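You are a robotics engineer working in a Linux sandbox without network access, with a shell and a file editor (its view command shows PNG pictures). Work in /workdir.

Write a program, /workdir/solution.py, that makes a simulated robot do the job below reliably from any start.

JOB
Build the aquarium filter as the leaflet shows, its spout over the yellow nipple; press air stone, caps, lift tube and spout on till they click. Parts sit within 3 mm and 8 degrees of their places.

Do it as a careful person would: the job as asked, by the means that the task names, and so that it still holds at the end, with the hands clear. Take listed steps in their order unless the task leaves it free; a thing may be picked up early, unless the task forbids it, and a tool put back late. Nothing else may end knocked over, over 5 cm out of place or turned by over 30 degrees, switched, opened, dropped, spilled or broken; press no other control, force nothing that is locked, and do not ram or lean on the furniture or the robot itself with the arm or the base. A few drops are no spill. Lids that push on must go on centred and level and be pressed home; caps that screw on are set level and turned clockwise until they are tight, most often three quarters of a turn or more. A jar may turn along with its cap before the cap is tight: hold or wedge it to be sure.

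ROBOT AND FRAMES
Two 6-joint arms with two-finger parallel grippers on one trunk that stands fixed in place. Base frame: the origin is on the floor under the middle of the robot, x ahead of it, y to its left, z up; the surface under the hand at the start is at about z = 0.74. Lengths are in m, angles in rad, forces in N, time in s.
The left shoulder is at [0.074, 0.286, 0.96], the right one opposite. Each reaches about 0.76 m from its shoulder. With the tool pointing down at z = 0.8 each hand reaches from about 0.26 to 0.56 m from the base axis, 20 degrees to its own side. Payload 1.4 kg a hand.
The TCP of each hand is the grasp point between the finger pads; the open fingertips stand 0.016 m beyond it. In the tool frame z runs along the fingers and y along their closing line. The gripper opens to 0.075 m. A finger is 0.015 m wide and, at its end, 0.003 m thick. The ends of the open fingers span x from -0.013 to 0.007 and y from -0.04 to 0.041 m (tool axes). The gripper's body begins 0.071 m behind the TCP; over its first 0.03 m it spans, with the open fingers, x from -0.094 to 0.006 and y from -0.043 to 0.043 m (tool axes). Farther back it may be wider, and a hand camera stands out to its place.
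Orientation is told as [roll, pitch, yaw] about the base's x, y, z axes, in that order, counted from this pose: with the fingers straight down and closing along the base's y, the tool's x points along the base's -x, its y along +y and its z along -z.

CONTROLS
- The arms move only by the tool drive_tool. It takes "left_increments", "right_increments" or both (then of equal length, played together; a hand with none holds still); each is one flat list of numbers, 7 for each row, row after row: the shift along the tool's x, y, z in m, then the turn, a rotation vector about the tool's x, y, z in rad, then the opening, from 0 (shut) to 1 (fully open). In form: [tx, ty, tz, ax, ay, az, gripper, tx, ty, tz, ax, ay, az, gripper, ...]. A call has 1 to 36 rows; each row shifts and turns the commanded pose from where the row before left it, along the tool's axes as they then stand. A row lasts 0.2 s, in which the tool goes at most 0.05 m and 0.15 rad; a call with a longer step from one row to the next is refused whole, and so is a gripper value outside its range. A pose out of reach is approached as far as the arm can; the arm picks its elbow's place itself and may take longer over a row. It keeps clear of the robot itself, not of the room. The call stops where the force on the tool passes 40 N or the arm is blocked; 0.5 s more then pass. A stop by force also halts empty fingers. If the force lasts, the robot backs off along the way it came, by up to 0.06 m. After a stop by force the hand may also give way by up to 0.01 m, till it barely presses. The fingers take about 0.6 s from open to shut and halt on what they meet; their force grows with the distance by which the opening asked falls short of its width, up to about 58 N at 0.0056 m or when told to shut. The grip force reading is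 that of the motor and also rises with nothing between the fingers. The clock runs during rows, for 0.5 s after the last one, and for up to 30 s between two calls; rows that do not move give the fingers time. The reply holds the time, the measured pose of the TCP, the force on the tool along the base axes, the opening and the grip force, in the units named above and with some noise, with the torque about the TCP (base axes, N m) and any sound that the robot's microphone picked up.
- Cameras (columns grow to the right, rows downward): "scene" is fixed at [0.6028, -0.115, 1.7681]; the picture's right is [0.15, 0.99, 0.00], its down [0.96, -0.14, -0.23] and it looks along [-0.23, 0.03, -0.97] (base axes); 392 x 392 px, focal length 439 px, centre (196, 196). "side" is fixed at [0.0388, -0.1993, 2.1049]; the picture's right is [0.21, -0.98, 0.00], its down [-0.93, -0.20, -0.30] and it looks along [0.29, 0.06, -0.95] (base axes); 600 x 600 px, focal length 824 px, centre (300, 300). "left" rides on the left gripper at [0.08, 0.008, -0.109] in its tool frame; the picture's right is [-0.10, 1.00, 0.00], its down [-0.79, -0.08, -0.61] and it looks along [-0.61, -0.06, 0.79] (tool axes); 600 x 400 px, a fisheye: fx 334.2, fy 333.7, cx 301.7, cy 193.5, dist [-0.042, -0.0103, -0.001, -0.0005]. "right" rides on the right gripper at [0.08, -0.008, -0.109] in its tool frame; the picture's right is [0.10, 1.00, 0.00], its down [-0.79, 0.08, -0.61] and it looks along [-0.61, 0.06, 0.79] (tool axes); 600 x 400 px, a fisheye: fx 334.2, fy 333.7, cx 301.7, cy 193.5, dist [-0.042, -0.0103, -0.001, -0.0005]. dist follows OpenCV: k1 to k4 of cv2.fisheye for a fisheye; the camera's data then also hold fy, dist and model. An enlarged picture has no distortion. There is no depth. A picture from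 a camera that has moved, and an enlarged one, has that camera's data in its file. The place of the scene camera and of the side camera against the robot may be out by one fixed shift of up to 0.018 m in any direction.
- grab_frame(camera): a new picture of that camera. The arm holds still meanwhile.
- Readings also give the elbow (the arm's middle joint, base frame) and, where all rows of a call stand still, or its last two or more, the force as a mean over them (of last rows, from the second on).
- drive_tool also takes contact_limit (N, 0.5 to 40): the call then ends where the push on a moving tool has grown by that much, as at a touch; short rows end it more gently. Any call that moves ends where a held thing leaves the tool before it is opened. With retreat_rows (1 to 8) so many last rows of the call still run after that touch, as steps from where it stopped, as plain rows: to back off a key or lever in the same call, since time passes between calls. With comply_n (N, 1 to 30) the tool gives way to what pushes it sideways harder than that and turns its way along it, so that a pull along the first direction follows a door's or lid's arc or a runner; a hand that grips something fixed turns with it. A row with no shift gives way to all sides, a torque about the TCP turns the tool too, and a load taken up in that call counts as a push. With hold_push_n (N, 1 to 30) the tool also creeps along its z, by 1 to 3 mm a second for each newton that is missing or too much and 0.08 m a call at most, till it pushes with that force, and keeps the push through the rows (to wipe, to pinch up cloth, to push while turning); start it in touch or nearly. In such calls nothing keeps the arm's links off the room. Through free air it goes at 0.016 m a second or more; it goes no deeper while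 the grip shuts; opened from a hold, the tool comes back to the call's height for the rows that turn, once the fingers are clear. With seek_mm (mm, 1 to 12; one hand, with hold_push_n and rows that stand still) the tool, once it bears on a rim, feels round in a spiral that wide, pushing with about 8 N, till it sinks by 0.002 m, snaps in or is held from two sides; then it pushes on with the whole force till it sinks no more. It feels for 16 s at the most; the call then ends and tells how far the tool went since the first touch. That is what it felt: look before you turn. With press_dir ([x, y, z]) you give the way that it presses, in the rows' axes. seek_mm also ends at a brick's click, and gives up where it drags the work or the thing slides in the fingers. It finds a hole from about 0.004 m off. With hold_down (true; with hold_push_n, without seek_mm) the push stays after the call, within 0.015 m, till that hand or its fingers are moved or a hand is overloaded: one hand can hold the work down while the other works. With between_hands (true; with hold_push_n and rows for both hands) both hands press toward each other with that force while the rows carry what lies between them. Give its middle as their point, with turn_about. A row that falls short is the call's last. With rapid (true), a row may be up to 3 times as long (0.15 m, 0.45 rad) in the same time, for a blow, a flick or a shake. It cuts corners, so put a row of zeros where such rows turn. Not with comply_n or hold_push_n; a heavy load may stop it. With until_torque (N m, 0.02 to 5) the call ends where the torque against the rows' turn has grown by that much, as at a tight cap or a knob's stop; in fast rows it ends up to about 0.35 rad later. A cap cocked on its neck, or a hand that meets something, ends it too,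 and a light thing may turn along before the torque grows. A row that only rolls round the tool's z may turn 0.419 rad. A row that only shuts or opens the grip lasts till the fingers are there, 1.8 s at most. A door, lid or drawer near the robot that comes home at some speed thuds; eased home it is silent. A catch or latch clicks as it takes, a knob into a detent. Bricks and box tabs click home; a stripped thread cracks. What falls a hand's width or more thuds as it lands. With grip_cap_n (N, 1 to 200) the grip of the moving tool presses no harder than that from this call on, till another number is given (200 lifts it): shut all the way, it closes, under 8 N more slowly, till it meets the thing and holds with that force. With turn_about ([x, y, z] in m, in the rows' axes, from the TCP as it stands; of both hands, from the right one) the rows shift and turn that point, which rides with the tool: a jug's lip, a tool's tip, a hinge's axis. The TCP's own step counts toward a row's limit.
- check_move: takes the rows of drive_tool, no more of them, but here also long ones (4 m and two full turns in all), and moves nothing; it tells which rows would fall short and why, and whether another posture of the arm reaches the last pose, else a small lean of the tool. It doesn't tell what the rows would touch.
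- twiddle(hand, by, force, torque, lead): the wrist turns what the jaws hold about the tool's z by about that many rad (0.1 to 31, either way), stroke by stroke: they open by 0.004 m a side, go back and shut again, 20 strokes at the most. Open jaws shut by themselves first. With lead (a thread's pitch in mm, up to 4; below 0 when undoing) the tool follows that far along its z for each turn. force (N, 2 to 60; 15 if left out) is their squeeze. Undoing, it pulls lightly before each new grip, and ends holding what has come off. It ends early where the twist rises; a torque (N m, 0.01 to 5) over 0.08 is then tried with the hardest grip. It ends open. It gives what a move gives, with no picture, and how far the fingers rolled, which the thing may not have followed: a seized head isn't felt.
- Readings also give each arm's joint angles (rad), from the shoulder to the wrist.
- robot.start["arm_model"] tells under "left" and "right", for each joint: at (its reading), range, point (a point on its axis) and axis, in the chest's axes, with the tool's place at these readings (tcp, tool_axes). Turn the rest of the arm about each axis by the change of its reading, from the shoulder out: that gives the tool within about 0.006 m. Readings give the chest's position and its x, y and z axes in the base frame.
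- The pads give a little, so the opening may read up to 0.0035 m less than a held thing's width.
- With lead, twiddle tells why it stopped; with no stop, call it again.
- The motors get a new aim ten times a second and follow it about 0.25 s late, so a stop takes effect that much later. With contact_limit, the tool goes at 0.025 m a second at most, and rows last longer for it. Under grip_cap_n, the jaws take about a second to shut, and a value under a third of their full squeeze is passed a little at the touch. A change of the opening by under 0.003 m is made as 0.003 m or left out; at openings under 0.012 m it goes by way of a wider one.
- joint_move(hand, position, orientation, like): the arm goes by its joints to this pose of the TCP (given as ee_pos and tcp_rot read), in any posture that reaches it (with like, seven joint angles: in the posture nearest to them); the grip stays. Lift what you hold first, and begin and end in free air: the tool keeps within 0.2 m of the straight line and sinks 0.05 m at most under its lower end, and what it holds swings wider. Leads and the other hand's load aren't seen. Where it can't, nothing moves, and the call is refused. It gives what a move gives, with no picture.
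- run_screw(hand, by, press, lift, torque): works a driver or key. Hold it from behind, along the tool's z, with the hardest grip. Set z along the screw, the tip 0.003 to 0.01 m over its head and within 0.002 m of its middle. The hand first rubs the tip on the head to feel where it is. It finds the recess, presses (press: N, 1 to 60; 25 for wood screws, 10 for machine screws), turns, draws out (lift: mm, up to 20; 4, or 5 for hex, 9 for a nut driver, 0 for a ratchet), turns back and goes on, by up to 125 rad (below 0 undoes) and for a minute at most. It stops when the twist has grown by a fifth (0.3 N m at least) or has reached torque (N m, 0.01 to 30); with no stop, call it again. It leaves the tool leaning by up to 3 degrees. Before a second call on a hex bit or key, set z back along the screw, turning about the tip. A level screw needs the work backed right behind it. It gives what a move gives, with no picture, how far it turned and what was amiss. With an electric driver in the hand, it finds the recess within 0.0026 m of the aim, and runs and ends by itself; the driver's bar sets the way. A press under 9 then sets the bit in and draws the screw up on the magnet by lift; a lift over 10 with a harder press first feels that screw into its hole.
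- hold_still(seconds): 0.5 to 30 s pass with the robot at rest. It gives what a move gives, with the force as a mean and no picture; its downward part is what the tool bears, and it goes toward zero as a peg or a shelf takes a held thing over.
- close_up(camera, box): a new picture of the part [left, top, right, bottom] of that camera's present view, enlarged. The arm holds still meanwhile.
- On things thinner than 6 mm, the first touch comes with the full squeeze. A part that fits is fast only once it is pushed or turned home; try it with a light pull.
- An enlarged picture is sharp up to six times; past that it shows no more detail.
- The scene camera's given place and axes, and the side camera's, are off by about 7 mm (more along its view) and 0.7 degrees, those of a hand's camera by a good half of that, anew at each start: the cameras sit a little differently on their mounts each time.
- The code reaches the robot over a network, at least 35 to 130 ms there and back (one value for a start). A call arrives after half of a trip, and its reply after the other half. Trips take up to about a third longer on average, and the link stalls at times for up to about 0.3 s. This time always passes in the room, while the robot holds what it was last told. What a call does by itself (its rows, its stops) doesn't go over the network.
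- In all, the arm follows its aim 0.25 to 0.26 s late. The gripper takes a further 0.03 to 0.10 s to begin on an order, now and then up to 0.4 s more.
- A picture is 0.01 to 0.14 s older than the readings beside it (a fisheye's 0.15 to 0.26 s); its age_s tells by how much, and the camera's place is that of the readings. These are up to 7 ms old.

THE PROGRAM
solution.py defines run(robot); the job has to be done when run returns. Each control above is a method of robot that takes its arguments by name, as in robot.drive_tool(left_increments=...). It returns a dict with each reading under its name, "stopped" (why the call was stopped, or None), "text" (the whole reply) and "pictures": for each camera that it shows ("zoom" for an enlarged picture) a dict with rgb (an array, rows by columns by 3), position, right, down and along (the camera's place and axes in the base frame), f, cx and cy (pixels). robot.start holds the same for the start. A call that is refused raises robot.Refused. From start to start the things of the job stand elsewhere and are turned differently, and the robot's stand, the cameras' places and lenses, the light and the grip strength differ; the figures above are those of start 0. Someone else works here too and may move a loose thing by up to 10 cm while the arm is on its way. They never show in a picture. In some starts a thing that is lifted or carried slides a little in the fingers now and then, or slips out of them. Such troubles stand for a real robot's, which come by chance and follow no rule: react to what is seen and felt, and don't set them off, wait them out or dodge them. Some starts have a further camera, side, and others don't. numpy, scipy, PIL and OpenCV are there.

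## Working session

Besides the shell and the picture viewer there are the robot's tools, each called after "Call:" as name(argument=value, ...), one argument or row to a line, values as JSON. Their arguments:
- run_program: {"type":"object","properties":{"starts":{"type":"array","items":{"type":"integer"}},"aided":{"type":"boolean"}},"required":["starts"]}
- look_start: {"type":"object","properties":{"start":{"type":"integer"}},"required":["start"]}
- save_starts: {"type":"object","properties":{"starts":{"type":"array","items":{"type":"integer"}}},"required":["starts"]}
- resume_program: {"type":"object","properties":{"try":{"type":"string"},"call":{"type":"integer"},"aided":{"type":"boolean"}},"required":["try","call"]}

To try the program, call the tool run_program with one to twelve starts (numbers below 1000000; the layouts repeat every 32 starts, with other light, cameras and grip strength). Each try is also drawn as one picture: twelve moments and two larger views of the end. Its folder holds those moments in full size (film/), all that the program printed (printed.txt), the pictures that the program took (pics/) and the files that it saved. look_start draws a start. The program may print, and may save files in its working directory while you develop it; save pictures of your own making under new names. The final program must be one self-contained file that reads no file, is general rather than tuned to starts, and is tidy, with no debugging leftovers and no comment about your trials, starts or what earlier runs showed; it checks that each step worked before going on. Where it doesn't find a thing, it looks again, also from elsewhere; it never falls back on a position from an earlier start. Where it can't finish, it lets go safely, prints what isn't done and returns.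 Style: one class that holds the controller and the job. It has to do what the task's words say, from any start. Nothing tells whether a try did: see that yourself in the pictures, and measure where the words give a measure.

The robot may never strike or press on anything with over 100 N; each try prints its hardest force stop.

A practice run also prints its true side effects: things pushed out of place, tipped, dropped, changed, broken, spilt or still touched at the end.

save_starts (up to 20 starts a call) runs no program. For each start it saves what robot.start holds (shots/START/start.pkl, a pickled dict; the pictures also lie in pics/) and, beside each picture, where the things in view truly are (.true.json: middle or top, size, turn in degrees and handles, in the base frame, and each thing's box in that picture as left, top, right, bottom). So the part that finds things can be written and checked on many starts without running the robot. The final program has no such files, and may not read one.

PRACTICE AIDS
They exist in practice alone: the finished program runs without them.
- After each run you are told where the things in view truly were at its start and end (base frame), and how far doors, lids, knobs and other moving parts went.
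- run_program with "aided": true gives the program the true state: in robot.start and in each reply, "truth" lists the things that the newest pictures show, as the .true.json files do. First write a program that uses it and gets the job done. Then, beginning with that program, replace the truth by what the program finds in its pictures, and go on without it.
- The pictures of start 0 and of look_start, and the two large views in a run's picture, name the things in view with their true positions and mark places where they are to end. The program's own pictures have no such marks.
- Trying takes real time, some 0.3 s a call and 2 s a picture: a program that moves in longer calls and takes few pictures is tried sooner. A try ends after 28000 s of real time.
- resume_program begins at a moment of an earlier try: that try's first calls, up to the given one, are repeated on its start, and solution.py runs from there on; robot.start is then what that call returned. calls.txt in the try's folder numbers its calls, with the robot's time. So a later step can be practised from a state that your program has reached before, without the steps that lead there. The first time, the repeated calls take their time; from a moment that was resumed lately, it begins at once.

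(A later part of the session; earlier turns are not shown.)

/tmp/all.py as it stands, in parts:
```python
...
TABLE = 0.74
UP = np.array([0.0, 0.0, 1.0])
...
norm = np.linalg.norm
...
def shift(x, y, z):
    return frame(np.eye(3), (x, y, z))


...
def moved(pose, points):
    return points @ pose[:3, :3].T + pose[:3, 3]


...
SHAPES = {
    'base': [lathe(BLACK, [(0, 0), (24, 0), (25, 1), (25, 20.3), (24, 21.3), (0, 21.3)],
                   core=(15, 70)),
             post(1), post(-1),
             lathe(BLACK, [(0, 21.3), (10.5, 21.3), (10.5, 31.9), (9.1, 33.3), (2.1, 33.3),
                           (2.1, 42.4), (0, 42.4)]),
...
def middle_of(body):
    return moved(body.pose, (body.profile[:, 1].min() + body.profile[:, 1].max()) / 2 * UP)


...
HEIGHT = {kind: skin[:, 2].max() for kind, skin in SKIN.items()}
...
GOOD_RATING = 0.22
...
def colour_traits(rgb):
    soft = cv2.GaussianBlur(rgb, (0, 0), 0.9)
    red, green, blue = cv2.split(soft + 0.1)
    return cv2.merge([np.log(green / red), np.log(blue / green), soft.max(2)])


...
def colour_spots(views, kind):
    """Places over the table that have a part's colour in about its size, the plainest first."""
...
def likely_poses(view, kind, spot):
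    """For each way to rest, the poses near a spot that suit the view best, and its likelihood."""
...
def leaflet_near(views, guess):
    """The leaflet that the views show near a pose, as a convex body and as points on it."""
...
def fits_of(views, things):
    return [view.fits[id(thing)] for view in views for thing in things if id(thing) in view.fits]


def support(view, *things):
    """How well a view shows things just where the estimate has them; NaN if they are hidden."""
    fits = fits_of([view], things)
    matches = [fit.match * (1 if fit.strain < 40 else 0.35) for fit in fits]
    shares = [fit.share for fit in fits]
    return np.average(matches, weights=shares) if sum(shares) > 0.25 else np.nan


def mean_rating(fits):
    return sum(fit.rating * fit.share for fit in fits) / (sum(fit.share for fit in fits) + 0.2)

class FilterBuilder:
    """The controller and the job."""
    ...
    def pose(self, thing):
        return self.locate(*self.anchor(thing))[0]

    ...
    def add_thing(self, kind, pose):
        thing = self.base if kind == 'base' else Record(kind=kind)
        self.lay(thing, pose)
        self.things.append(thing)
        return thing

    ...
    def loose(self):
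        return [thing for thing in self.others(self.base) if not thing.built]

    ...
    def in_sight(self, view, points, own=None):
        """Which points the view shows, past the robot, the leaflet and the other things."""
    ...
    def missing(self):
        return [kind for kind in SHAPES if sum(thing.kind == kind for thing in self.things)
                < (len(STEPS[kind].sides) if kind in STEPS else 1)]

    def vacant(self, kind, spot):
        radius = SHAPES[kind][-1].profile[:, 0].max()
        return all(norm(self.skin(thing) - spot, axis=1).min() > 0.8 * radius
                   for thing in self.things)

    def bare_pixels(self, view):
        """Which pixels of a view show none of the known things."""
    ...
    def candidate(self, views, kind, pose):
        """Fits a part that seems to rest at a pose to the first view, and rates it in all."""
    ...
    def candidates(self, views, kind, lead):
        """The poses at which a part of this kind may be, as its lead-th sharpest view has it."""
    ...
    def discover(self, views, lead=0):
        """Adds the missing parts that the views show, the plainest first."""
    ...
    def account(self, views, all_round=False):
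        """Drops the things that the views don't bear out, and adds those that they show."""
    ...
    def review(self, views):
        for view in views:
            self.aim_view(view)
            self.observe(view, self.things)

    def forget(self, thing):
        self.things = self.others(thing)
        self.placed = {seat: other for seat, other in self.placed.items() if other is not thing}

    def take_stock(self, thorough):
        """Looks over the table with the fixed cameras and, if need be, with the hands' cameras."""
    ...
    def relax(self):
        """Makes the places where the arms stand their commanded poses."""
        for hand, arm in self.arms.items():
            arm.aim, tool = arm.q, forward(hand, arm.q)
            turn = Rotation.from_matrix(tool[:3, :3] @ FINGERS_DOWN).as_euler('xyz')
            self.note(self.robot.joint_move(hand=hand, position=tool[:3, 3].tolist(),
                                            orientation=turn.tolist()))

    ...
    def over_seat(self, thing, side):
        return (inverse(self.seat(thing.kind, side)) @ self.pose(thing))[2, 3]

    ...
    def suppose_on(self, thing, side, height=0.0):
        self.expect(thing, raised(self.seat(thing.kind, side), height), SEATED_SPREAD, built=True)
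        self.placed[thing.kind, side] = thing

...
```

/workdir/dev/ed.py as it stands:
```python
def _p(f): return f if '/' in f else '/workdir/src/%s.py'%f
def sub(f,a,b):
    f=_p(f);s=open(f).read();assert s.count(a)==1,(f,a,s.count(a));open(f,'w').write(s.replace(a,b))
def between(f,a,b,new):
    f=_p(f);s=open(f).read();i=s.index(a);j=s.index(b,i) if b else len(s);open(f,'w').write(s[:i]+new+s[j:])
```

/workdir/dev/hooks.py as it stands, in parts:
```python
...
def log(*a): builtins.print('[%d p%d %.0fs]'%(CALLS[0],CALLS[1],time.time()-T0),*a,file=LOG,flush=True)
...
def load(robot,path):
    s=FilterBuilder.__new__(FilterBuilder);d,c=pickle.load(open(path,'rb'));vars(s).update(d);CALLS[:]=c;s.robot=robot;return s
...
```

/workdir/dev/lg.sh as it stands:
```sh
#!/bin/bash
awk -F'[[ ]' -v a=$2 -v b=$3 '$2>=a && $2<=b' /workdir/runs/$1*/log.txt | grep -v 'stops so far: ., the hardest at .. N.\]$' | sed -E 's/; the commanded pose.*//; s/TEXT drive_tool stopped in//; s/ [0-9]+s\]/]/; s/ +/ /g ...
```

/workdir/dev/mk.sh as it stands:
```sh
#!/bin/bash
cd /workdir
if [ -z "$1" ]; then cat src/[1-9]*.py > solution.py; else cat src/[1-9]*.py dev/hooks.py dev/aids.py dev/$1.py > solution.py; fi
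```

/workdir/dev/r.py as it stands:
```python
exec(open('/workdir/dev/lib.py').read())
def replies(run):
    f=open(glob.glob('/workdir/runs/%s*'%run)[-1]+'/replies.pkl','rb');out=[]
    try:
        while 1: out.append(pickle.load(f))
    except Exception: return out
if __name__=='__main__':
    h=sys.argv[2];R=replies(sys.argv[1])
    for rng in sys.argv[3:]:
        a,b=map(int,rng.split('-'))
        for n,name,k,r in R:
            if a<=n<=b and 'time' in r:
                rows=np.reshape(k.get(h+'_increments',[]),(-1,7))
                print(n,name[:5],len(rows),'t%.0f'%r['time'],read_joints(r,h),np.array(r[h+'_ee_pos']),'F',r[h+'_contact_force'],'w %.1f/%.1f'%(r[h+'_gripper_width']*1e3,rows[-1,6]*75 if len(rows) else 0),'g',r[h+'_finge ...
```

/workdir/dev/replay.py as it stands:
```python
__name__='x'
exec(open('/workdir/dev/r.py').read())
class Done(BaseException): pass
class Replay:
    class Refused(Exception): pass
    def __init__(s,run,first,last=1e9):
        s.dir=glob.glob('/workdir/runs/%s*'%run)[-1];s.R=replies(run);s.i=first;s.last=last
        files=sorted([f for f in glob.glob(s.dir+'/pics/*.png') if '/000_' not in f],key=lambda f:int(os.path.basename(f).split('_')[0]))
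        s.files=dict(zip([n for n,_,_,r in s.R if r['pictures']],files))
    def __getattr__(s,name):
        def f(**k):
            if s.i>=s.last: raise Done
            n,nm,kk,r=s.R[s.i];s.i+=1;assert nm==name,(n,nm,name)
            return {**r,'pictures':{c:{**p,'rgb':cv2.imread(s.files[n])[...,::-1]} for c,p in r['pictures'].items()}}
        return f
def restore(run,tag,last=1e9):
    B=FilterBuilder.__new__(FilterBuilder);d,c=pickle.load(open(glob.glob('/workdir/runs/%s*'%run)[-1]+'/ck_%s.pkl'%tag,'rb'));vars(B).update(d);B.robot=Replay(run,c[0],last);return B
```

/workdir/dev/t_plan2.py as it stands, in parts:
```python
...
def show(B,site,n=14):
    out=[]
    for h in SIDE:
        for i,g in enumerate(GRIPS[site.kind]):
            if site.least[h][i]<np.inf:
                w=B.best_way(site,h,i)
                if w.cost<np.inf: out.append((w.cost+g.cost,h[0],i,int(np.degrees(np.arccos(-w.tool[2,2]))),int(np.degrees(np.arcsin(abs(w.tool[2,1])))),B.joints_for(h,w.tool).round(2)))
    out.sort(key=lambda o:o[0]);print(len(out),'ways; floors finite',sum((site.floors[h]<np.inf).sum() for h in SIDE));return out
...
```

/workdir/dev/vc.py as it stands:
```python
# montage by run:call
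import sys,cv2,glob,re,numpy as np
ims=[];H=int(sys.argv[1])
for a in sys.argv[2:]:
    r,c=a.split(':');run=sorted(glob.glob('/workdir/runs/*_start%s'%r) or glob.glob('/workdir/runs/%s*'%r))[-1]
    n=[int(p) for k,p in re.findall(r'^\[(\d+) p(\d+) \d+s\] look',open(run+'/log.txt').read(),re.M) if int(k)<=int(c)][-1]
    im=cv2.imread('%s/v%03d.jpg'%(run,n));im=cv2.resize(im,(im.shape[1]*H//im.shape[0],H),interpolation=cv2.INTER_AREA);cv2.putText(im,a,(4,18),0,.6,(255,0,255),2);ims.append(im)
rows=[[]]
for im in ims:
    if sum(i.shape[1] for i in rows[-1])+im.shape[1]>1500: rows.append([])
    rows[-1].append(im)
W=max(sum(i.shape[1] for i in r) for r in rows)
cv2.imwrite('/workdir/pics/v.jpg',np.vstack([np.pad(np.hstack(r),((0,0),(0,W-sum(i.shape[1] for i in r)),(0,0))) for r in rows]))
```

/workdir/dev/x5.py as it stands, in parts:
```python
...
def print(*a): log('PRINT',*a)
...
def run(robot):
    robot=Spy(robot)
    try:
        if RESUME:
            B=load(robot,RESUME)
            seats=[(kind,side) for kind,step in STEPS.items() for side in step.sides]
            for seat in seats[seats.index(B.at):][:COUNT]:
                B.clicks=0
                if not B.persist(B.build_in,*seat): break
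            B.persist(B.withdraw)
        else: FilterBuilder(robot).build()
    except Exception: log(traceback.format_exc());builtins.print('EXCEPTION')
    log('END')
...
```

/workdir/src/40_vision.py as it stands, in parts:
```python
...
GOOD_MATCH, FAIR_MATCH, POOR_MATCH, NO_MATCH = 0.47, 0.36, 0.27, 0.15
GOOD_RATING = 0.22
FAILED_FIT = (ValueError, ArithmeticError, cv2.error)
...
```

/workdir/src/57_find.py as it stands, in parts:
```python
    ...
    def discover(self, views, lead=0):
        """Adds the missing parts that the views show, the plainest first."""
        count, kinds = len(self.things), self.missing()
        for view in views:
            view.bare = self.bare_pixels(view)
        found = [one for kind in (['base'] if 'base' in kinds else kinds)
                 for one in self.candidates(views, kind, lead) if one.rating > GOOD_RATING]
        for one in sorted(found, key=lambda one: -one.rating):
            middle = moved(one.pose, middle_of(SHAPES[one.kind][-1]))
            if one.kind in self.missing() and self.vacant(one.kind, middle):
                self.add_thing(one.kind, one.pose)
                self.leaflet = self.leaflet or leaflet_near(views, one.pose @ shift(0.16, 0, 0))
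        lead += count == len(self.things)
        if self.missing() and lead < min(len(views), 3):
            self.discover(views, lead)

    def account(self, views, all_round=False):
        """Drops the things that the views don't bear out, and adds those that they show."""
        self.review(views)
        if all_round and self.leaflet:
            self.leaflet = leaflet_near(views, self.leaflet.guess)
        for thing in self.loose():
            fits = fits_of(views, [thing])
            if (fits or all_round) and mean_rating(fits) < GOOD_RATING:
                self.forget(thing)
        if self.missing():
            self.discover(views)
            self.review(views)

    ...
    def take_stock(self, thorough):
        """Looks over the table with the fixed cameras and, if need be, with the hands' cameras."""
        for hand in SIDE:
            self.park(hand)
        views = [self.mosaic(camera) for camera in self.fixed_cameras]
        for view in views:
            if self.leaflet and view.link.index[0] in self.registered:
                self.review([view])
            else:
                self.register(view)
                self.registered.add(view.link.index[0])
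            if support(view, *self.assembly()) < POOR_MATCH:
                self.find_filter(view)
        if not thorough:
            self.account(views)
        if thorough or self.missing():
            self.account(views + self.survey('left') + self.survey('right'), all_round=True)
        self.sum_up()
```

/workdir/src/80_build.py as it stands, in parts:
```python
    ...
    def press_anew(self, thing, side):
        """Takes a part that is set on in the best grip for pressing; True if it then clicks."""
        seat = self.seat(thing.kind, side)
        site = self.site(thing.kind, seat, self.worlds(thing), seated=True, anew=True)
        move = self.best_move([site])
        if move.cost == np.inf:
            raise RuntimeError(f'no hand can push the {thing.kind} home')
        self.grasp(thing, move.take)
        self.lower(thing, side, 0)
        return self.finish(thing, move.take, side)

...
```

View /workdir/pics/v.jpg

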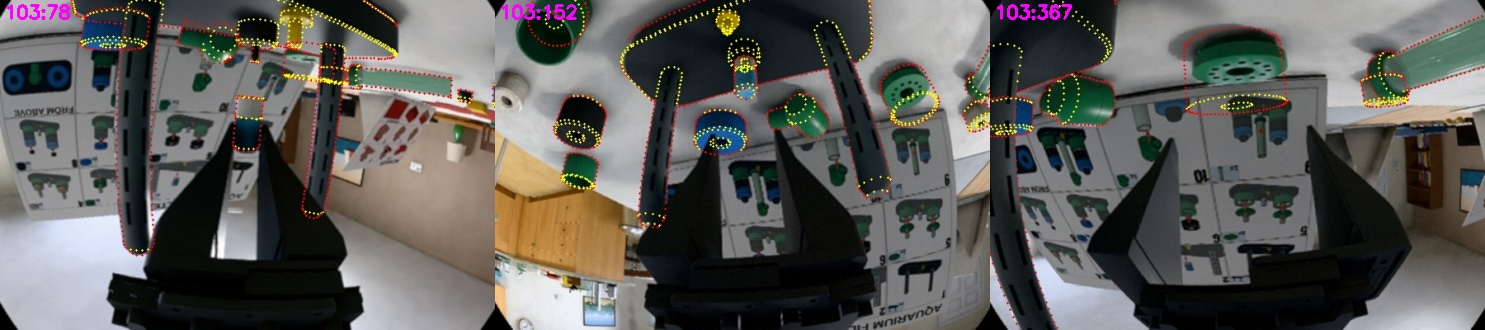

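View /workdir/runs/029_start103/m065_scene.jpg

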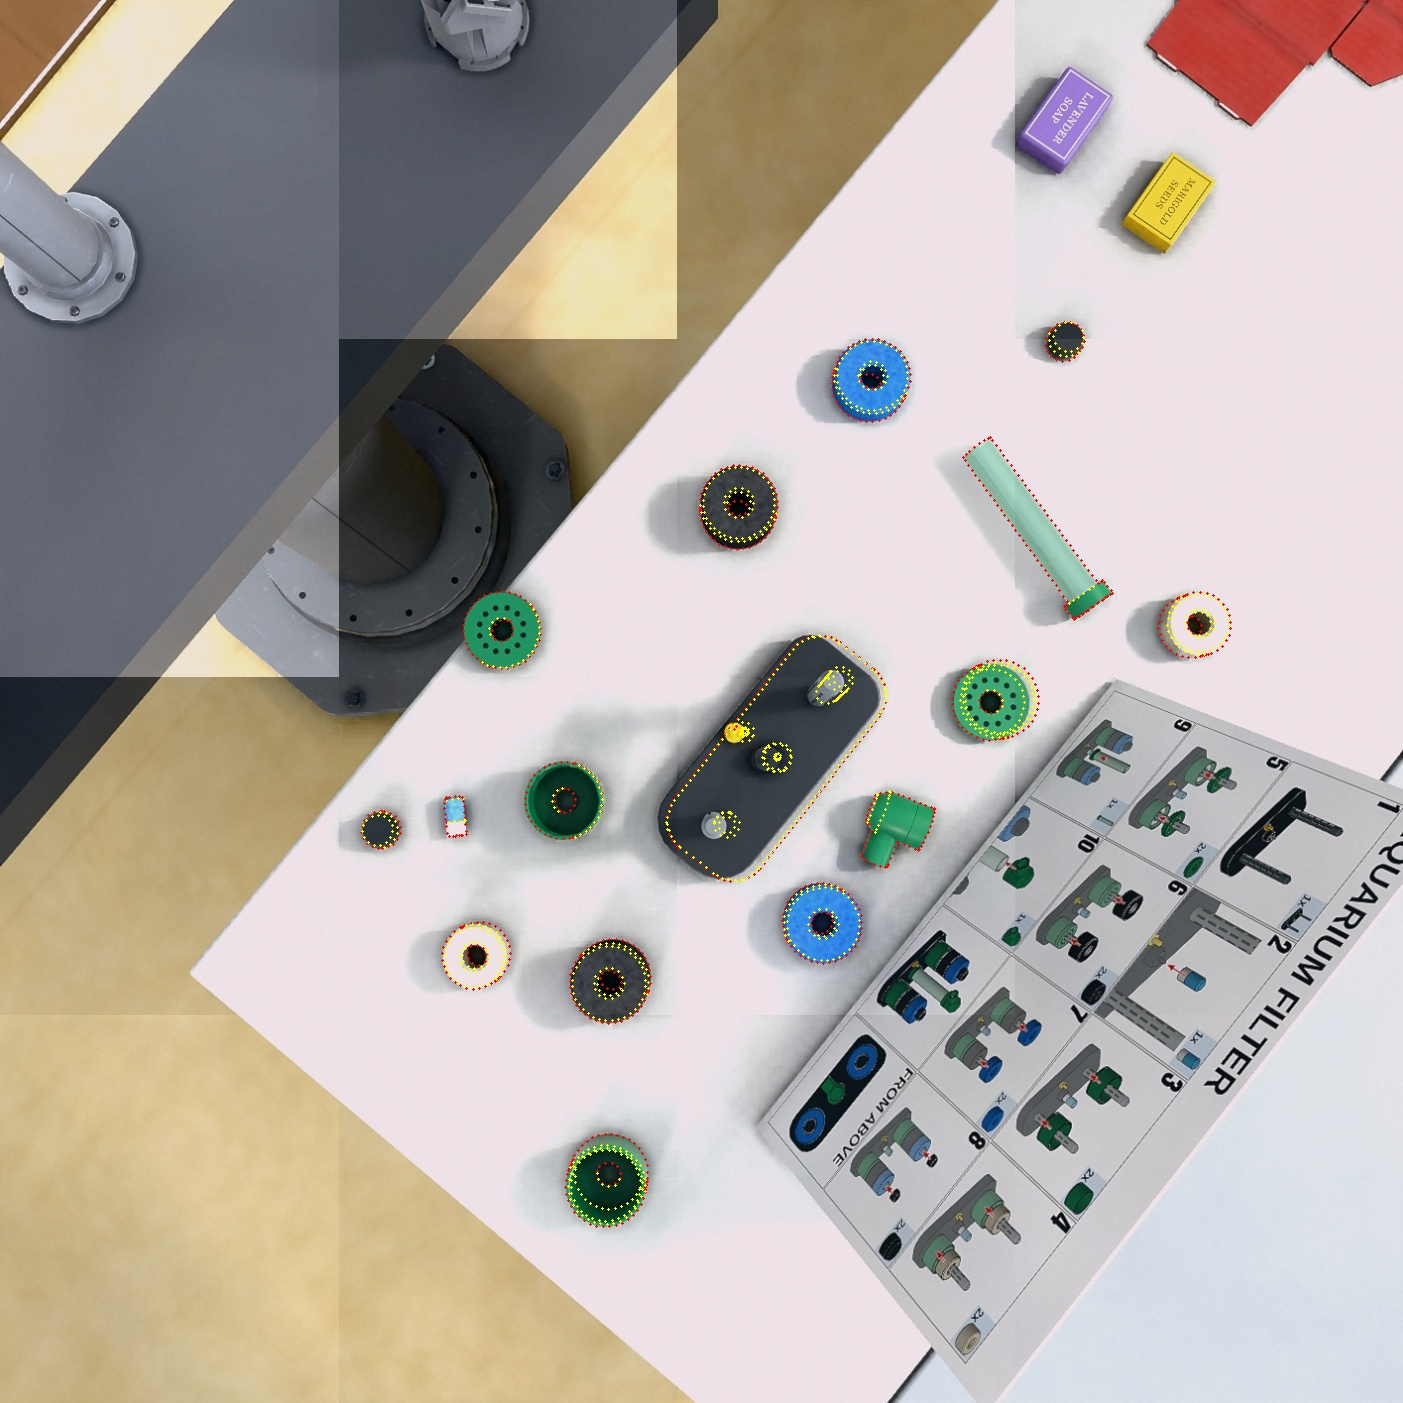

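```bash
cd /workdir; cat > dev/t_stock.py <<'E'
exec(open('/workdir/dev/replay.py').read())
import copy
def stocked(run):
    """state just before the first all-round account"""
    f='/tmp/st_%s.pkl'%run
    if os.path.exists(f):
        B=FilterBuilder.__new__(FilterBuilder);d,V=pickle.load(open(f,'rb'));vars(B).update(d)
        for v in V: v.rgb=np.float32(v.rgb);v.traits=colour_traits(v.rgb)
        return B,V
    R=Replay(run,0);R.start={**R.R[0][3],'pictures':{k['camera']:0 for n,nm,k,r in R.R[:45] if 'camera' in k}}
    B=FilterBuilder(R);B.relax();got=[]
    def acc(views,all_round=False): got.append(views);raise Done
    B.account=acc
    try: B.take_stock(True)
    except Done: pass
    del B.account;B.robot=None
    for v in got[0]: v.traits=None;v.rgb=np.float16(v.rgb);v.bare=None
    pickle.dump((vars(B),got[0]),open(f,'wb'));return stocked(run)
E
cat > /tmp/s.py <<'E'
exec(open('/workdir/dev/t_stock.py').read())
for run in sys.argv[1:]:
    t=time.time();B,V=stocked(run);t1=time.time();B.review(V);t2=time.time()
    old=[(x.kind,B.pose(x)) for x in B.loose()]
    print(run,' '.join('%s %.2f/%.2f/%.2f'%(x.kind[:4],mean_rating(fits_of(V[:-14],[x])),mean_rating(fits_of(V,[x])),np.nanmean([support(v,x) for v in V])) for x in B.loose()))
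    for x in B.loose(): B.forget(x)
    B.discover(V);t3=time.time()
    def mid(k,p): return moved(p,HEIGHT[k]/2*UP)
    bad=[(x.kind,B.pose(x)[:3,3],B.pose(x)[:3,2]) for x in B.loose() if not any(k==x.kind and norm((p-B.pose(x))[:3,3])<.006 and p[:3,2]@B.pose(x)[:3,2]>.97 for k,p in old)]
    print('   times %.0f %.0f %.0f'%(t1-t,t2-t1,t3-t2),'missing',B.missing(),'changed',bad,flush=True)
E
python3 /tmp/s.py 029_start103 & python3 /tmp/s.py 029_start99; wait
```

```text
029_start99 blue 0.83/0.88/0.86 blue 0.78/0.87/0.86 spou 0.71/0.75/0.84 cap 0.71/0.76/0.87 cap 0.70/0.69/0.79 blac 0.76/0.83/0.86 blac 0.72/0.77/0.85 lift 0.63/0.65/0.74 lid 0.64/0.63/0.76 lid 0.63/0.71/0.82 cup 0.65/0.67/0.75 air  0.53/0.48/0.73 cup 0.57/0.74/0.78 ring 0.57/0.55/0.67 ring 0.50/0.44/0.59
   times 48 16 25 missing [] changed []
029_start103 blue 0.75/0.85/0.85 blue 0.78/0.89/0.88 blac 0.77/0.84/0.88 blac 0.76/0.84/0.86 lift 0.63/0.60/0.70 lid 0.42/0.41/0.63 cap 0.64/0.63/0.73 spou 0.65/0.67/0.78 lid 0.59/0.68/0.83 cup 0.58/0.70/0.77 cap 0.49/0.71/0.82 air  0.51/0.54/0.77 cup 0.23/0.22/0.31 ring 0.20/0.07/0.14
   times 47 13 29 missing [] changed [('lid', array([0.629, 0.185, 0.74 ]), array([-0.   , -0.001,  1.   ])), ('cup', array([ 0.434, -0.069,  0.74 ]), array([0.003, 0.004, 1.   ])), ('ring', array([ 0.456, -0.196,  0.74 ]), array([ 0.001, -0.   ,  1.   ])), ('ring', array([0.708, 0.324, 0.74 ]), array([ 0., -0.,  1.]))]
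```

```bash
cd /workdir; cat > /tmp/e.py <<'E'
exec(open('/workdir/dev/ed.py').read())
sub('57_find','''and adds those that they show."""
''','''and adds those that they show.

        Views from all round tell like parts apart best, so with them all parts are named anew.
        """
''')
sub('57_find','if (fits or all_round) and mean_rating(fits) < GOOD_RATING:','if all_round or (fits and mean_rating(fits) < FAIR_RATING):')
sub('57_find','one.rating > GOOD_RATING','one.rating > FAIR_RATING')
sub('40_vision','GOOD_RATING = 0.22','GOOD_RATING, FAIR_RATING = 0.33, 0.22')
sub('57_find','''        if thorough or self.missing():
''','''        faint = any(0 < mean_rating(fits_of(views, [one])) < GOOD_RATING for one in self.loose())
        if thorough or faint or self.missing():
''')
E
python3 /tmp/e.py; cat > /tmp/s.py <<'E'
exec(open('/workdir/dev/t_stock.py').read())
for run in sys.argv[1:]:
    B,V=stocked(run);O=restore(run,'airs0');B.account(V,True)
    L=open(glob.glob('/workdir/runs/%s*'%run)[-1]+'/log.txt').read().split('STOCK done')[1].split('\n')[0]
    import re
    old=[(k.strip(),np.array(v.split(),float)/1e3) for k,v in re.findall(r'([a-z ]+)\[([-\d. ]+)\]',L)]
    bad=[(x.kind,B.pose(x)[:3,3],B.pose(x)[:3,2]) for x in B.loose() if not any(k==x.kind and norm(p+TABLE*UP-B.pose(x)[:3,3])<.006 for k,p in old)]
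    low=sorted((round(mean_rating(fits_of(V,[x])),2),x.kind[:4]) for x in B.loose())[:2];lf=sorted((round(mean_rating(fits_of(V[:-14],[x])),2),x.kind[:4]) for x in B.loose())[:2]
    print(run,len(V)-14,'missing',B.missing(),'changed',bad,*['%.2f %s'%a for a in low+lf],flush=True);os.remove('/tmp/st_%s.pkl'%run)
E
(python3 /tmp/s.py $(ls runs | grep 029) > /tmp/s1.txt 2>&1 &  sleep 3; python3 /tmp/s.py $(ls runs | grep -e 027 -e 026) > /tmp/s2.txt 2>&1; wait); cat /tmp/s1.txt /tmp/s2.txt
```

```text
Still running in the background as job /tmp/bash_jobs.1000/667d084a1865 (pid 10861).
```

```bash
cd /workdir; dev/lg.sh 029_start106 318 340 200 | grep -v settle; dev/lg.sh 029_start174 586 640 130 | grep -v settle; python3 dev/vc.py 330 106:330 106:331 106:334 106:340 174:599 174:602 174:604
```

```text
[320 p126] look left [-0.3 -0.2 0.5] base:0.56/30%/63 blac:0.34/100%/23
[322 p127] look left [ 0.4 0.4 -0.2] blac:0.22/100%/38
[325 p127] row 2 (left hand): the held thing left the tool
[328 p127] grasp black sponge left w 52.0
[330 p128] look left [-0. -0. 0.] *blac:0.26/71%/80
[331 p129] look left [0. 0. 0.] *blac:0.25/74%/40
[331 p129] PRINT Trying again: the black sponge is not seen in the hand.
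[335 p130] look left [-0.4 -0.5 -0.7] base:0.61/47%/15 *blac:0.35/79%/50
[340 p131] look left [ 0.1 -0.3 -0.1] base:0.62/47%/6 blac:0.34/100%/70
[340 p131] PRINT Trying again: the black sponge is not where it was.
[589 p203] lower lift tube [-0.2 -0.1 65.4] -> [-1.2 0.9 55.8] tilt [ 0.3 -0.6] over 33.3 True
[590 p204] look left [0.8 0.4 0.5] +cap:0.30/72%/237 spou:0.76/64%/1 *lift:0.57/36%/4
[593 p204] lower lift tube [-0.2 1.2 56.3] -> [ 0.8 0.5 22.9] tilt [-0.1 -0.2] over 0.4 True
[595 p204] lean 8 [-0.7 -0.1 23.6] F [0.8, -0.4, 5.9] clicks 0
[596 p204] lean 0 [ 1.5 1.6 23.4] F [2.4, -0.7, 0.4] clicks 0
[599 p205] look left [-0.5 -0.4 -0.1] +cap:0.36/68%/190
[599 p205] INSPECT lift tube 0 [-0. 0.3 20.6] False
[602 p206] look right [ 0.1 -0.4 0.4] +lift:0.44/59%/1632 +cap:0.48/100%/0
[604 p207] look right [ 0.1 -0. -0.1] +blac:0.47/38%/11 +lift:0.35/69%/2424 +cap:0.41/67%/4
[607 p207] grasp lift tube right w 24.6
[607 p207] lower lift tube [-0.1 0.1 20.5] -> [-0.1 0.1 20.5] tilt [ 2. -3.3] over -2.0 True
[609 p207] lean 10 [-0.1 -2. 19.6] F [-3.9, -0.8, 7.6] clicks 0
[610 p207] lean 16 [-1. -3. 19.1] F [-2.0, 0.2, 13.9] clicks 0
[611 p207] lean 22 [-0.4 -3.1 19.5] F [-1.8, 0.8, 18.9] clicks 0
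[612 p207] lean 28 [-3.6 -4.6 13.9] F [2.3, 1.5, 26.5] clicks 0
[613 p207] lean 34 [-2.9 -4.7 15.7] F [1.6, 2.0, 32.0] clicks 0
[614 p207] lean 0 [ 0.4 -2.6 19.5] F [-5.3, -2.2, 2.0] clicks 0
[617 p208] look right [-0.1 -0. -0.2] 
[617 p208] INSPECT lift tube 0 [ 0.8 0.1 21.1] False
[619 p209] look right [-0.1 0. 0.1] +lift:0.49/59%/19 +cap:0.47/100%/1
[621 p210] look right [ 0.1 0.2 -0.2] +cap:0.50/47%/2 +blac:0.48/40%/4 +cap:0.43/100%/9
[626 p210] grasp lift tube right w 24.6
[626 p210] lower lift tube [ 0.4 -0.2 21.2] -> [ 0.4 -0.2 21.2] tilt [0.7 0.9] over -1.3 True
[628 p210] lean 10 [-0.1 -2.2 20.4] F [0.0, 0.2, 7.2] clicks 0
[629 p210] lean 16 [-0.7 -3.5 19.9] F [3.6, 1.6, 15.4] clicks 0
[630 p210] TEXT drive_tool None ['heard: snap']
[630 p210] lean 22 [-2.2 -4.2 17.9] F [-2.0, -0.6, 19.2] clicks 1
[631 p210] lean 0 [ 0.5 -2.9 19. ] F [1.7, 2.0, 2.1] clicks 1
[634 p211] look right [ 0.1 -0.3 0.2] +cap:0.47/100%/1
[634 p211] INSPECT lift tube 0 [-0.2 -0.8 21.4] True
[634 p211] CHECKPOINT spout0
[634 p211] PLAN spout 0 [ 524.4 -424.3 16.2] cost 4.0 right seat tilts [31.5 60.3] fall 0.0 w 52.0/1.0 0.1s
[636 p212] look right [ 0.1 0.8 -0.2] 
[638 p213] look right [ 0. -0.1 -0.7] spou:0.83/100%/26
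```

View /workdir/pics/v.jpg

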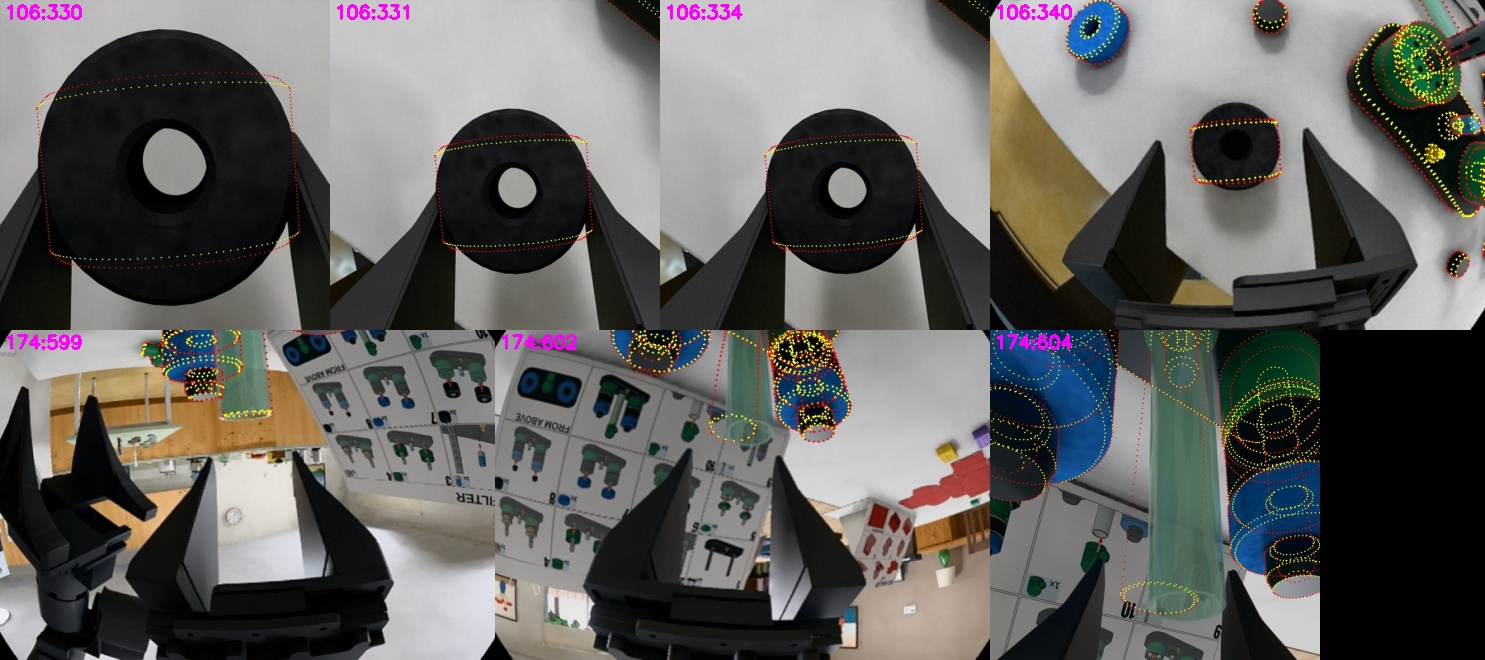

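```bash
cd /workdir; cat > /tmp/e.py <<'E'
exec(open('/workdir/dev/ed.py').read())
sub('80_build','''        seat = self.seat(thing.kind, side)
        site = self.site(thing.kind, seat,''','''        self.suppose_on(thing, side, max(self.over_seat(thing, side), 0))
        seat = self.seat(thing.kind, side)
        site = self.site(thing.kind, seat,''')
E
python3 /tmp/e.py; cat /tmp/s1.txt /tmp/s2.txt
```

```text
029_start100 2 missing [] changed [('cap', array([ 0.545, -0.091,  0.749]), array([-0.995,  0.102,  0.002]))] 0.52 cap 0.53 air  0.31 cap 0.43 ring
029_start101 2 missing [] changed [] 0.46 ring 0.54 air  0.47 ring 0.48 ring
029_start102 2 missing [] changed [] 0.38 ring 0.44 ring 0.48 lift 0.49 air 
029_start103 2 missing [] changed [('lid', array([0.629, 0.183, 0.74 ]), array([ 0.   , -0.001,  1.   ])), ('cup', array([ 0.434, -0.071,  0.74 ]), array([0.005, 0.004, 1.   ]))] 0.44 ring 0.46 ring 0.19 ring 0.33 ring
029_start104 2 missing [] changed [] 0.44 ring 0.50 air  0.41 ring 0.44 lid
029_start105 2 missing [] changed [] 0.36 ring 0.47 ring 0.39 ring 0.40 ring
026_start78 2 missing [] changed [] 0.49 ring 0.53 air  0.45 cap 0.51 ring
026_start88 2 missing [] changed [] 0.47 ring 0.48 ring 0.44 ring 0.51 cup
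027_start107 2 missing [] changed [] 0.50 air  0.51 ring 0.49 air  0.51 ring
027_start109 2 missing [] changed [] 0.32 ring 0.32 ring 0.47 ring 0.52 air 
027_start110 2 missing [] changed [] 0.46 ring 0.53 ring 0.56 air  0.56 ring
027_start120 2 missing [] changed [] 0.46 ring 0.51 ring 0.51 ring 0.52 air 
```

```bash
cd /workdir; cat /tmp/s1.txt /tmp/s2.txt | grep -v -e start10[0-5] -e 026 -e start10[79] -e start1[12]0; cat > /tmp/s3.py <<'E'
exec(open('/workdir/dev/t_stock.py').read())
B,V=stocked('029_start100')
oc=FilterBuilder.candidate
def cand(s,views,kind,pose):
    r=oc(s,views,kind,pose)
    if norm(pose[:2,3]-(.54,-.09))<.025 and kind=='cap':
        print(kind,r.pose[:3,3],r.pose[:3,2],'%.2f'%r.rating,[[id(v) for v in V].index(id(w)) for w in views],['%.2f'%oc(s,[v],kind,r.pose).rating for v in views])
    return r
FilterBuilder.candidate=cand
print([(B.pose(t)[:3,3],B.pose(t)[:3,2]) for t in B.loose() if t.kind=='cap'])
B.account(V,True)
E
python3 /tmp/s3.py
```

```text
029_start108 2 missing [] changed [] 0.49 ring 0.53 air  0.44 ring 0.48 ring
029_start111 2 missing [] changed [('blue sponge', array([ 0.694, -0.299,  0.74 ]), array([0.001, 0.   , 1.   ])), ('blue sponge', array([0.329, 0.209, 0.74 ]), array([ 0.001, -0.   ,  1.   ])), ('black sponge', array([ 0.416, -0.303,  0.74 ]), array([ 0.001, -0.   ,  1.   ])), ('cap', array([0.333, 0.123, 0.74 ]), array([0.001, 0.001, 1.   ])), ('black sponge', array([0.612, 0.08 , 0.74 ]), array([0.001, 0.003, 1.   ])), ('cap', array([ 0.434, -0.059,  0.74 ]), array([-0.   ,  0.001,  1.   ])), ('lid', array([0.428, 0.239, 0.74 ]), array([0.002, 0.001, 1.   ])), ('spout', array([ 0.418, -0.148,  0.756]), array([0.76 , 0.65 , 0.008])), ('lid', array([ 0.531, -0.258,  0.74 ]), array([ 0.001, -0.001,  1.   ])), ('lift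 tube', array([0.414, 0.437, 0.758]), array([ 0.303, -0.952, -0.035])), ('cup', array([0.531, 0.193, 0.74 ]), array([ 0.004, -0.003,  1.   ])), ('cup', array([ 0.593, -0.139,  0.74 ]), array([0.001, 0.001, 1.   ])), ('air stone', array([0.735, 0.255, 0.746]), array([-0.558,  0.83 ,  0.008])), ('ring', array([0.414, 0.049, 0.74 ]), array([ 0.   , -0.001,  1.   ])), ('ring', array([0.435, 0.139, 0.74 ]), array([-0.001, -0.   ,  1.   ]))] 0.51 ring 0.53 ring 0.38 ring 0.39 ring
029_start112 2 missing [] changed [] 0.49 air  0.49 ring 0.51 air  0.51 lid
029_start174 2 missing [] changed [] 0.50 ring 0.55 air  0.54 air  0.55 ring
029_start99 2 missing [] changed [] 0.44 ring 0.49 air  0.50 ring 0.53 air 
027_start142 2 missing [] changed [] 0.38 ring 0.57 air  0.36 ring 0.51 cup
027_start92 2 missing [] changed [] 0.47 ring 0.48 ring 0.47 lid 0.51 cup
027_start93 2 missing [] changed [] 0.47 air  0.49 ring 0.48 ring 0.52 air 
027_start94 2 missing [] changed [] 0.46 air  0.54 ring 0.46 cup 0.46 ring
027_start95 2 missing [] changed [] 0.33 ring 0.45 ring 0.44 air  0.44 ring
027_start96 2 missing [] changed [] 0.44 ring 0.53 air  0.40 lid 0.43 air 
[(array([ 0.537, -0.09 ,  0.74 ]), array([ 0.001, -0.   ,  1.   ])), (array([ 0.752, -0.218,  0.74 ]), array([-0.001,  0.001,  1.   ]))]
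cap [ 0.53  -0.105  0.739] [0. 0. 1.] 0.10 [1, 0, 12, 13, 10] ['0.20', '0.04', '0.10', '0.06', '0.18']
cap [ 0.545 -0.074  0.757] [ 0.001 -0.001 -1.   ] 0.08 [1, 0, 12, 13, 10] ['0.29', '0.04', '0.04', '0.03', '0.07']
cap [ 0.532 -0.085  0.75 ] [ 1.     0.026 -0.016] 0.24 [1, 0, 12, 13, 10] ['0.22', '0.30', '0.32', '0.56', '0.32']
cap [ 0.534 -0.076  0.752] [ 0.703 -0.711 -0.008] 0.15 [1, 0, 12, 13, 10] ['0.20', '0.27', '0.19', '0.55', '0.15']
cap [ 0.545 -0.088  0.751] [-1.    -0.027 -0.003] 0.39 [1, 0, 12, 13, 10] ['0.20', '0.21', '0.34', '0.59', '0.34']
```

```bash
cd /workdir; grep -h -e start106 -e start9[78] /tmp/s[12].txt; pkill -f /tmp/s.py; cat > /tmp/e.py <<'E'
exec(open('/workdir/dev/ed.py').read())
between('57_find','    def candidates(','    def account','''    def candidates(self, views, kind):
        """The poses at which a part of this kind may be, as each of the sharpest views has it."""
        spots, found = colour_spots(views, kind)[:60], []
        shown = np.transpose([self.in_sight(view, spots) for view in views])
        spots = [(spot, list(itertools.compress(views, seen))) for spot, seen in zip(spots, shown)
                 if seen.any() and self.vacant(kind, spot)]
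        for spot, showing in spots[:7]:
            showing.sort(key=lambda view: norm(view.pose[:3, 3] - spot) / view.focal[0])
            for i, view in enumerate(showing[:3]):
                for pose, likelihood in likely_poses(view, kind, spot):
                    found.append(self.candidate(showing[i:5] + showing[:i], kind, pose))
                    found[-1].rating *= likelihood
        return found

    def discover(self, views):
        """Adds the missing parts that the views show, the plainest first."""
        count, kinds = len(self.things), self.missing()
        for view in views:
            view.bare = self.bare_pixels(view)
        found = [one for kind in (['base'] if 'base' in kinds else kinds)
                 for one in self.candidates(views, kind) if one.rating > FAIR_RATING]
        for one in sorted(found, key=lambda one: -one.rating):
            middle = moved(one.pose, middle_of(SHAPES[one.kind][-1]))
            if one.kind in self.missing() and self.vacant(one.kind, middle):
                self.add_thing(one.kind, one.pose)
                self.leaflet = self.leaflet or leaflet_near(views, one.pose @ shift(0.16, 0, 0))
        if self.missing() and len(self.things) > count:
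            self.discover(views)

''')
E
python3 /tmp/e.py; sed -i 's/<.006 for k,p in old/<.009 for k,p in old/' /tmp/s.py; time (python3 /tmp/s.py 029_start100 & sleep 3; python3 /tmp/s.py 029_start103; wait)
```

```text
029_start106 2 missing [] changed [('blue sponge', array([ 0.457, -0.314,  0.74 ]), array([0.001, 0.   , 1.   ])), ('blue sponge', array([0.33 , 0.156, 0.74 ]), array([0.002, 0.   , 1.   ])), ('black sponge', array([ 0.32 , -0.071,  0.74 ]), array([ 0.002, -0.001,  1.   ])), ('black sponge', array([ 0.581, -0.442,  0.74 ]), array([ 0.001, -0.001,  1.   ])), ('cap', array([0.428, 0.044, 0.74 ]), array([ 0., -0.,  1.])), ('spout', array([ 0.54 , -0.176,  0.756]), array([ 0.921, -0.39 , -0.008])), ('lid', array([0.517, 0.107, 0.74 ]), array([0.003, 0.001, 1.   ])), ('lid', array([ 0.362, -0.393,  0.74 ]), array([0.003, 0.002, 1.   ])), ('cap', array([ 0.392, -0.258,  0.74 ]), array([ 0., -0.,  1.])), ('cup', array([0.425, 0.179, 0.74 ]), array([0.002, 0.   , 1.   ])), ('cup', array([ 0.329, -0.24 ,  0.74 ]), array([0.004, 0.003, 1.   ])), ('lift tube', array([0.601, 0.031, 0.757]), array([-0.379, -0.925, -0.026])), ('ring', array([0.609, 0.193, 0.74 ]), array([-0.001,  0.001,  1.   ])), ('air stone', array([ 0.529, -0.08 ,  0.747]), array([-0.168,  0.986, -0.008])), ('ring', array([0.359, 0.055, 0.74 ]), array([ 0.001, -0.001,  1.   ]))] 0.49 air  0.51 ring 0.45 air  0.49 ring
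027_start97 2 missing [] changed [] 0.46 ring 0.48 ring 0.40 ring 0.45 ring
029_start100 2 missing [] changed [] 0.53 air  0.53 ring 0.43 ring 0.46 air 
029_start103 2 missing [] changed [('lid', array([0.629, 0.183, 0.74 ]), array([0.001, 0.   , 1.   ])), ('cup', array([ 0.434, -0.071,  0.74 ]), array([0.005, 0.004, 1.   ]))] 0.44 ring 0.46 ring 0.19 ring 0.33 ring
real	2m28.743s
user	4m25.643s
sys	0m1.019s
```

```bash
cd /workdir; for d in shots/*; do ls $d/pics | grep -q side || echo -n "$d "; done; echo; ls shots | wc -l; for d in runs/*; do ls $d | grep -q side.jpg || echo -n "$d "; done; cat > /tmp/e.py <<'E'
exec(open('/workdir/dev/ed.py').read())
sub('57_find','''        if all_round and self.leaflet:
            self.leaflet = leaflet_near(views, self.leaflet.guess)
''','')
sub('57_find','''            self.discover(views)
            self.review(views)
''','''            self.discover(views)
            self.review(views)
        if all_round and self.leaflet:
            self.leaflet = leaflet_near(views, self.leaflet.guess)
''')
E
python3 /tmp/e.py
```

```text
32
runs/024_start14 runs/025_start15 
```

```bash
cd /workdir; rm -rf runs/02[456]_*; cp -r src old/src_030; sed -e "s#^    robot=Spy(robot)#    robot=Spy(robot)\n    if int(robot.start['pictures']['scene']['rgb'].sum())%3==0: robot.start={**robot.start,'pictures':{c:p for c,p in robot.start['pictures'].items() if c!='side'}};log('PRINT NOSIDE')#" dev/x5.py > dev/x7.py; dev/mk.sh x7; python3 -c "import ast;ast.parse(open('solution.py').read())"; (python3 /tmp/s.py $(ls runs | grep 029 | grep -v -e 100 -e 103) > /tmp/s1.txt 2>&1 &) ; sleep 5; df -h . | tail -1
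```

```text
/dev/vda        252G  6.7G   75G   9% /
```

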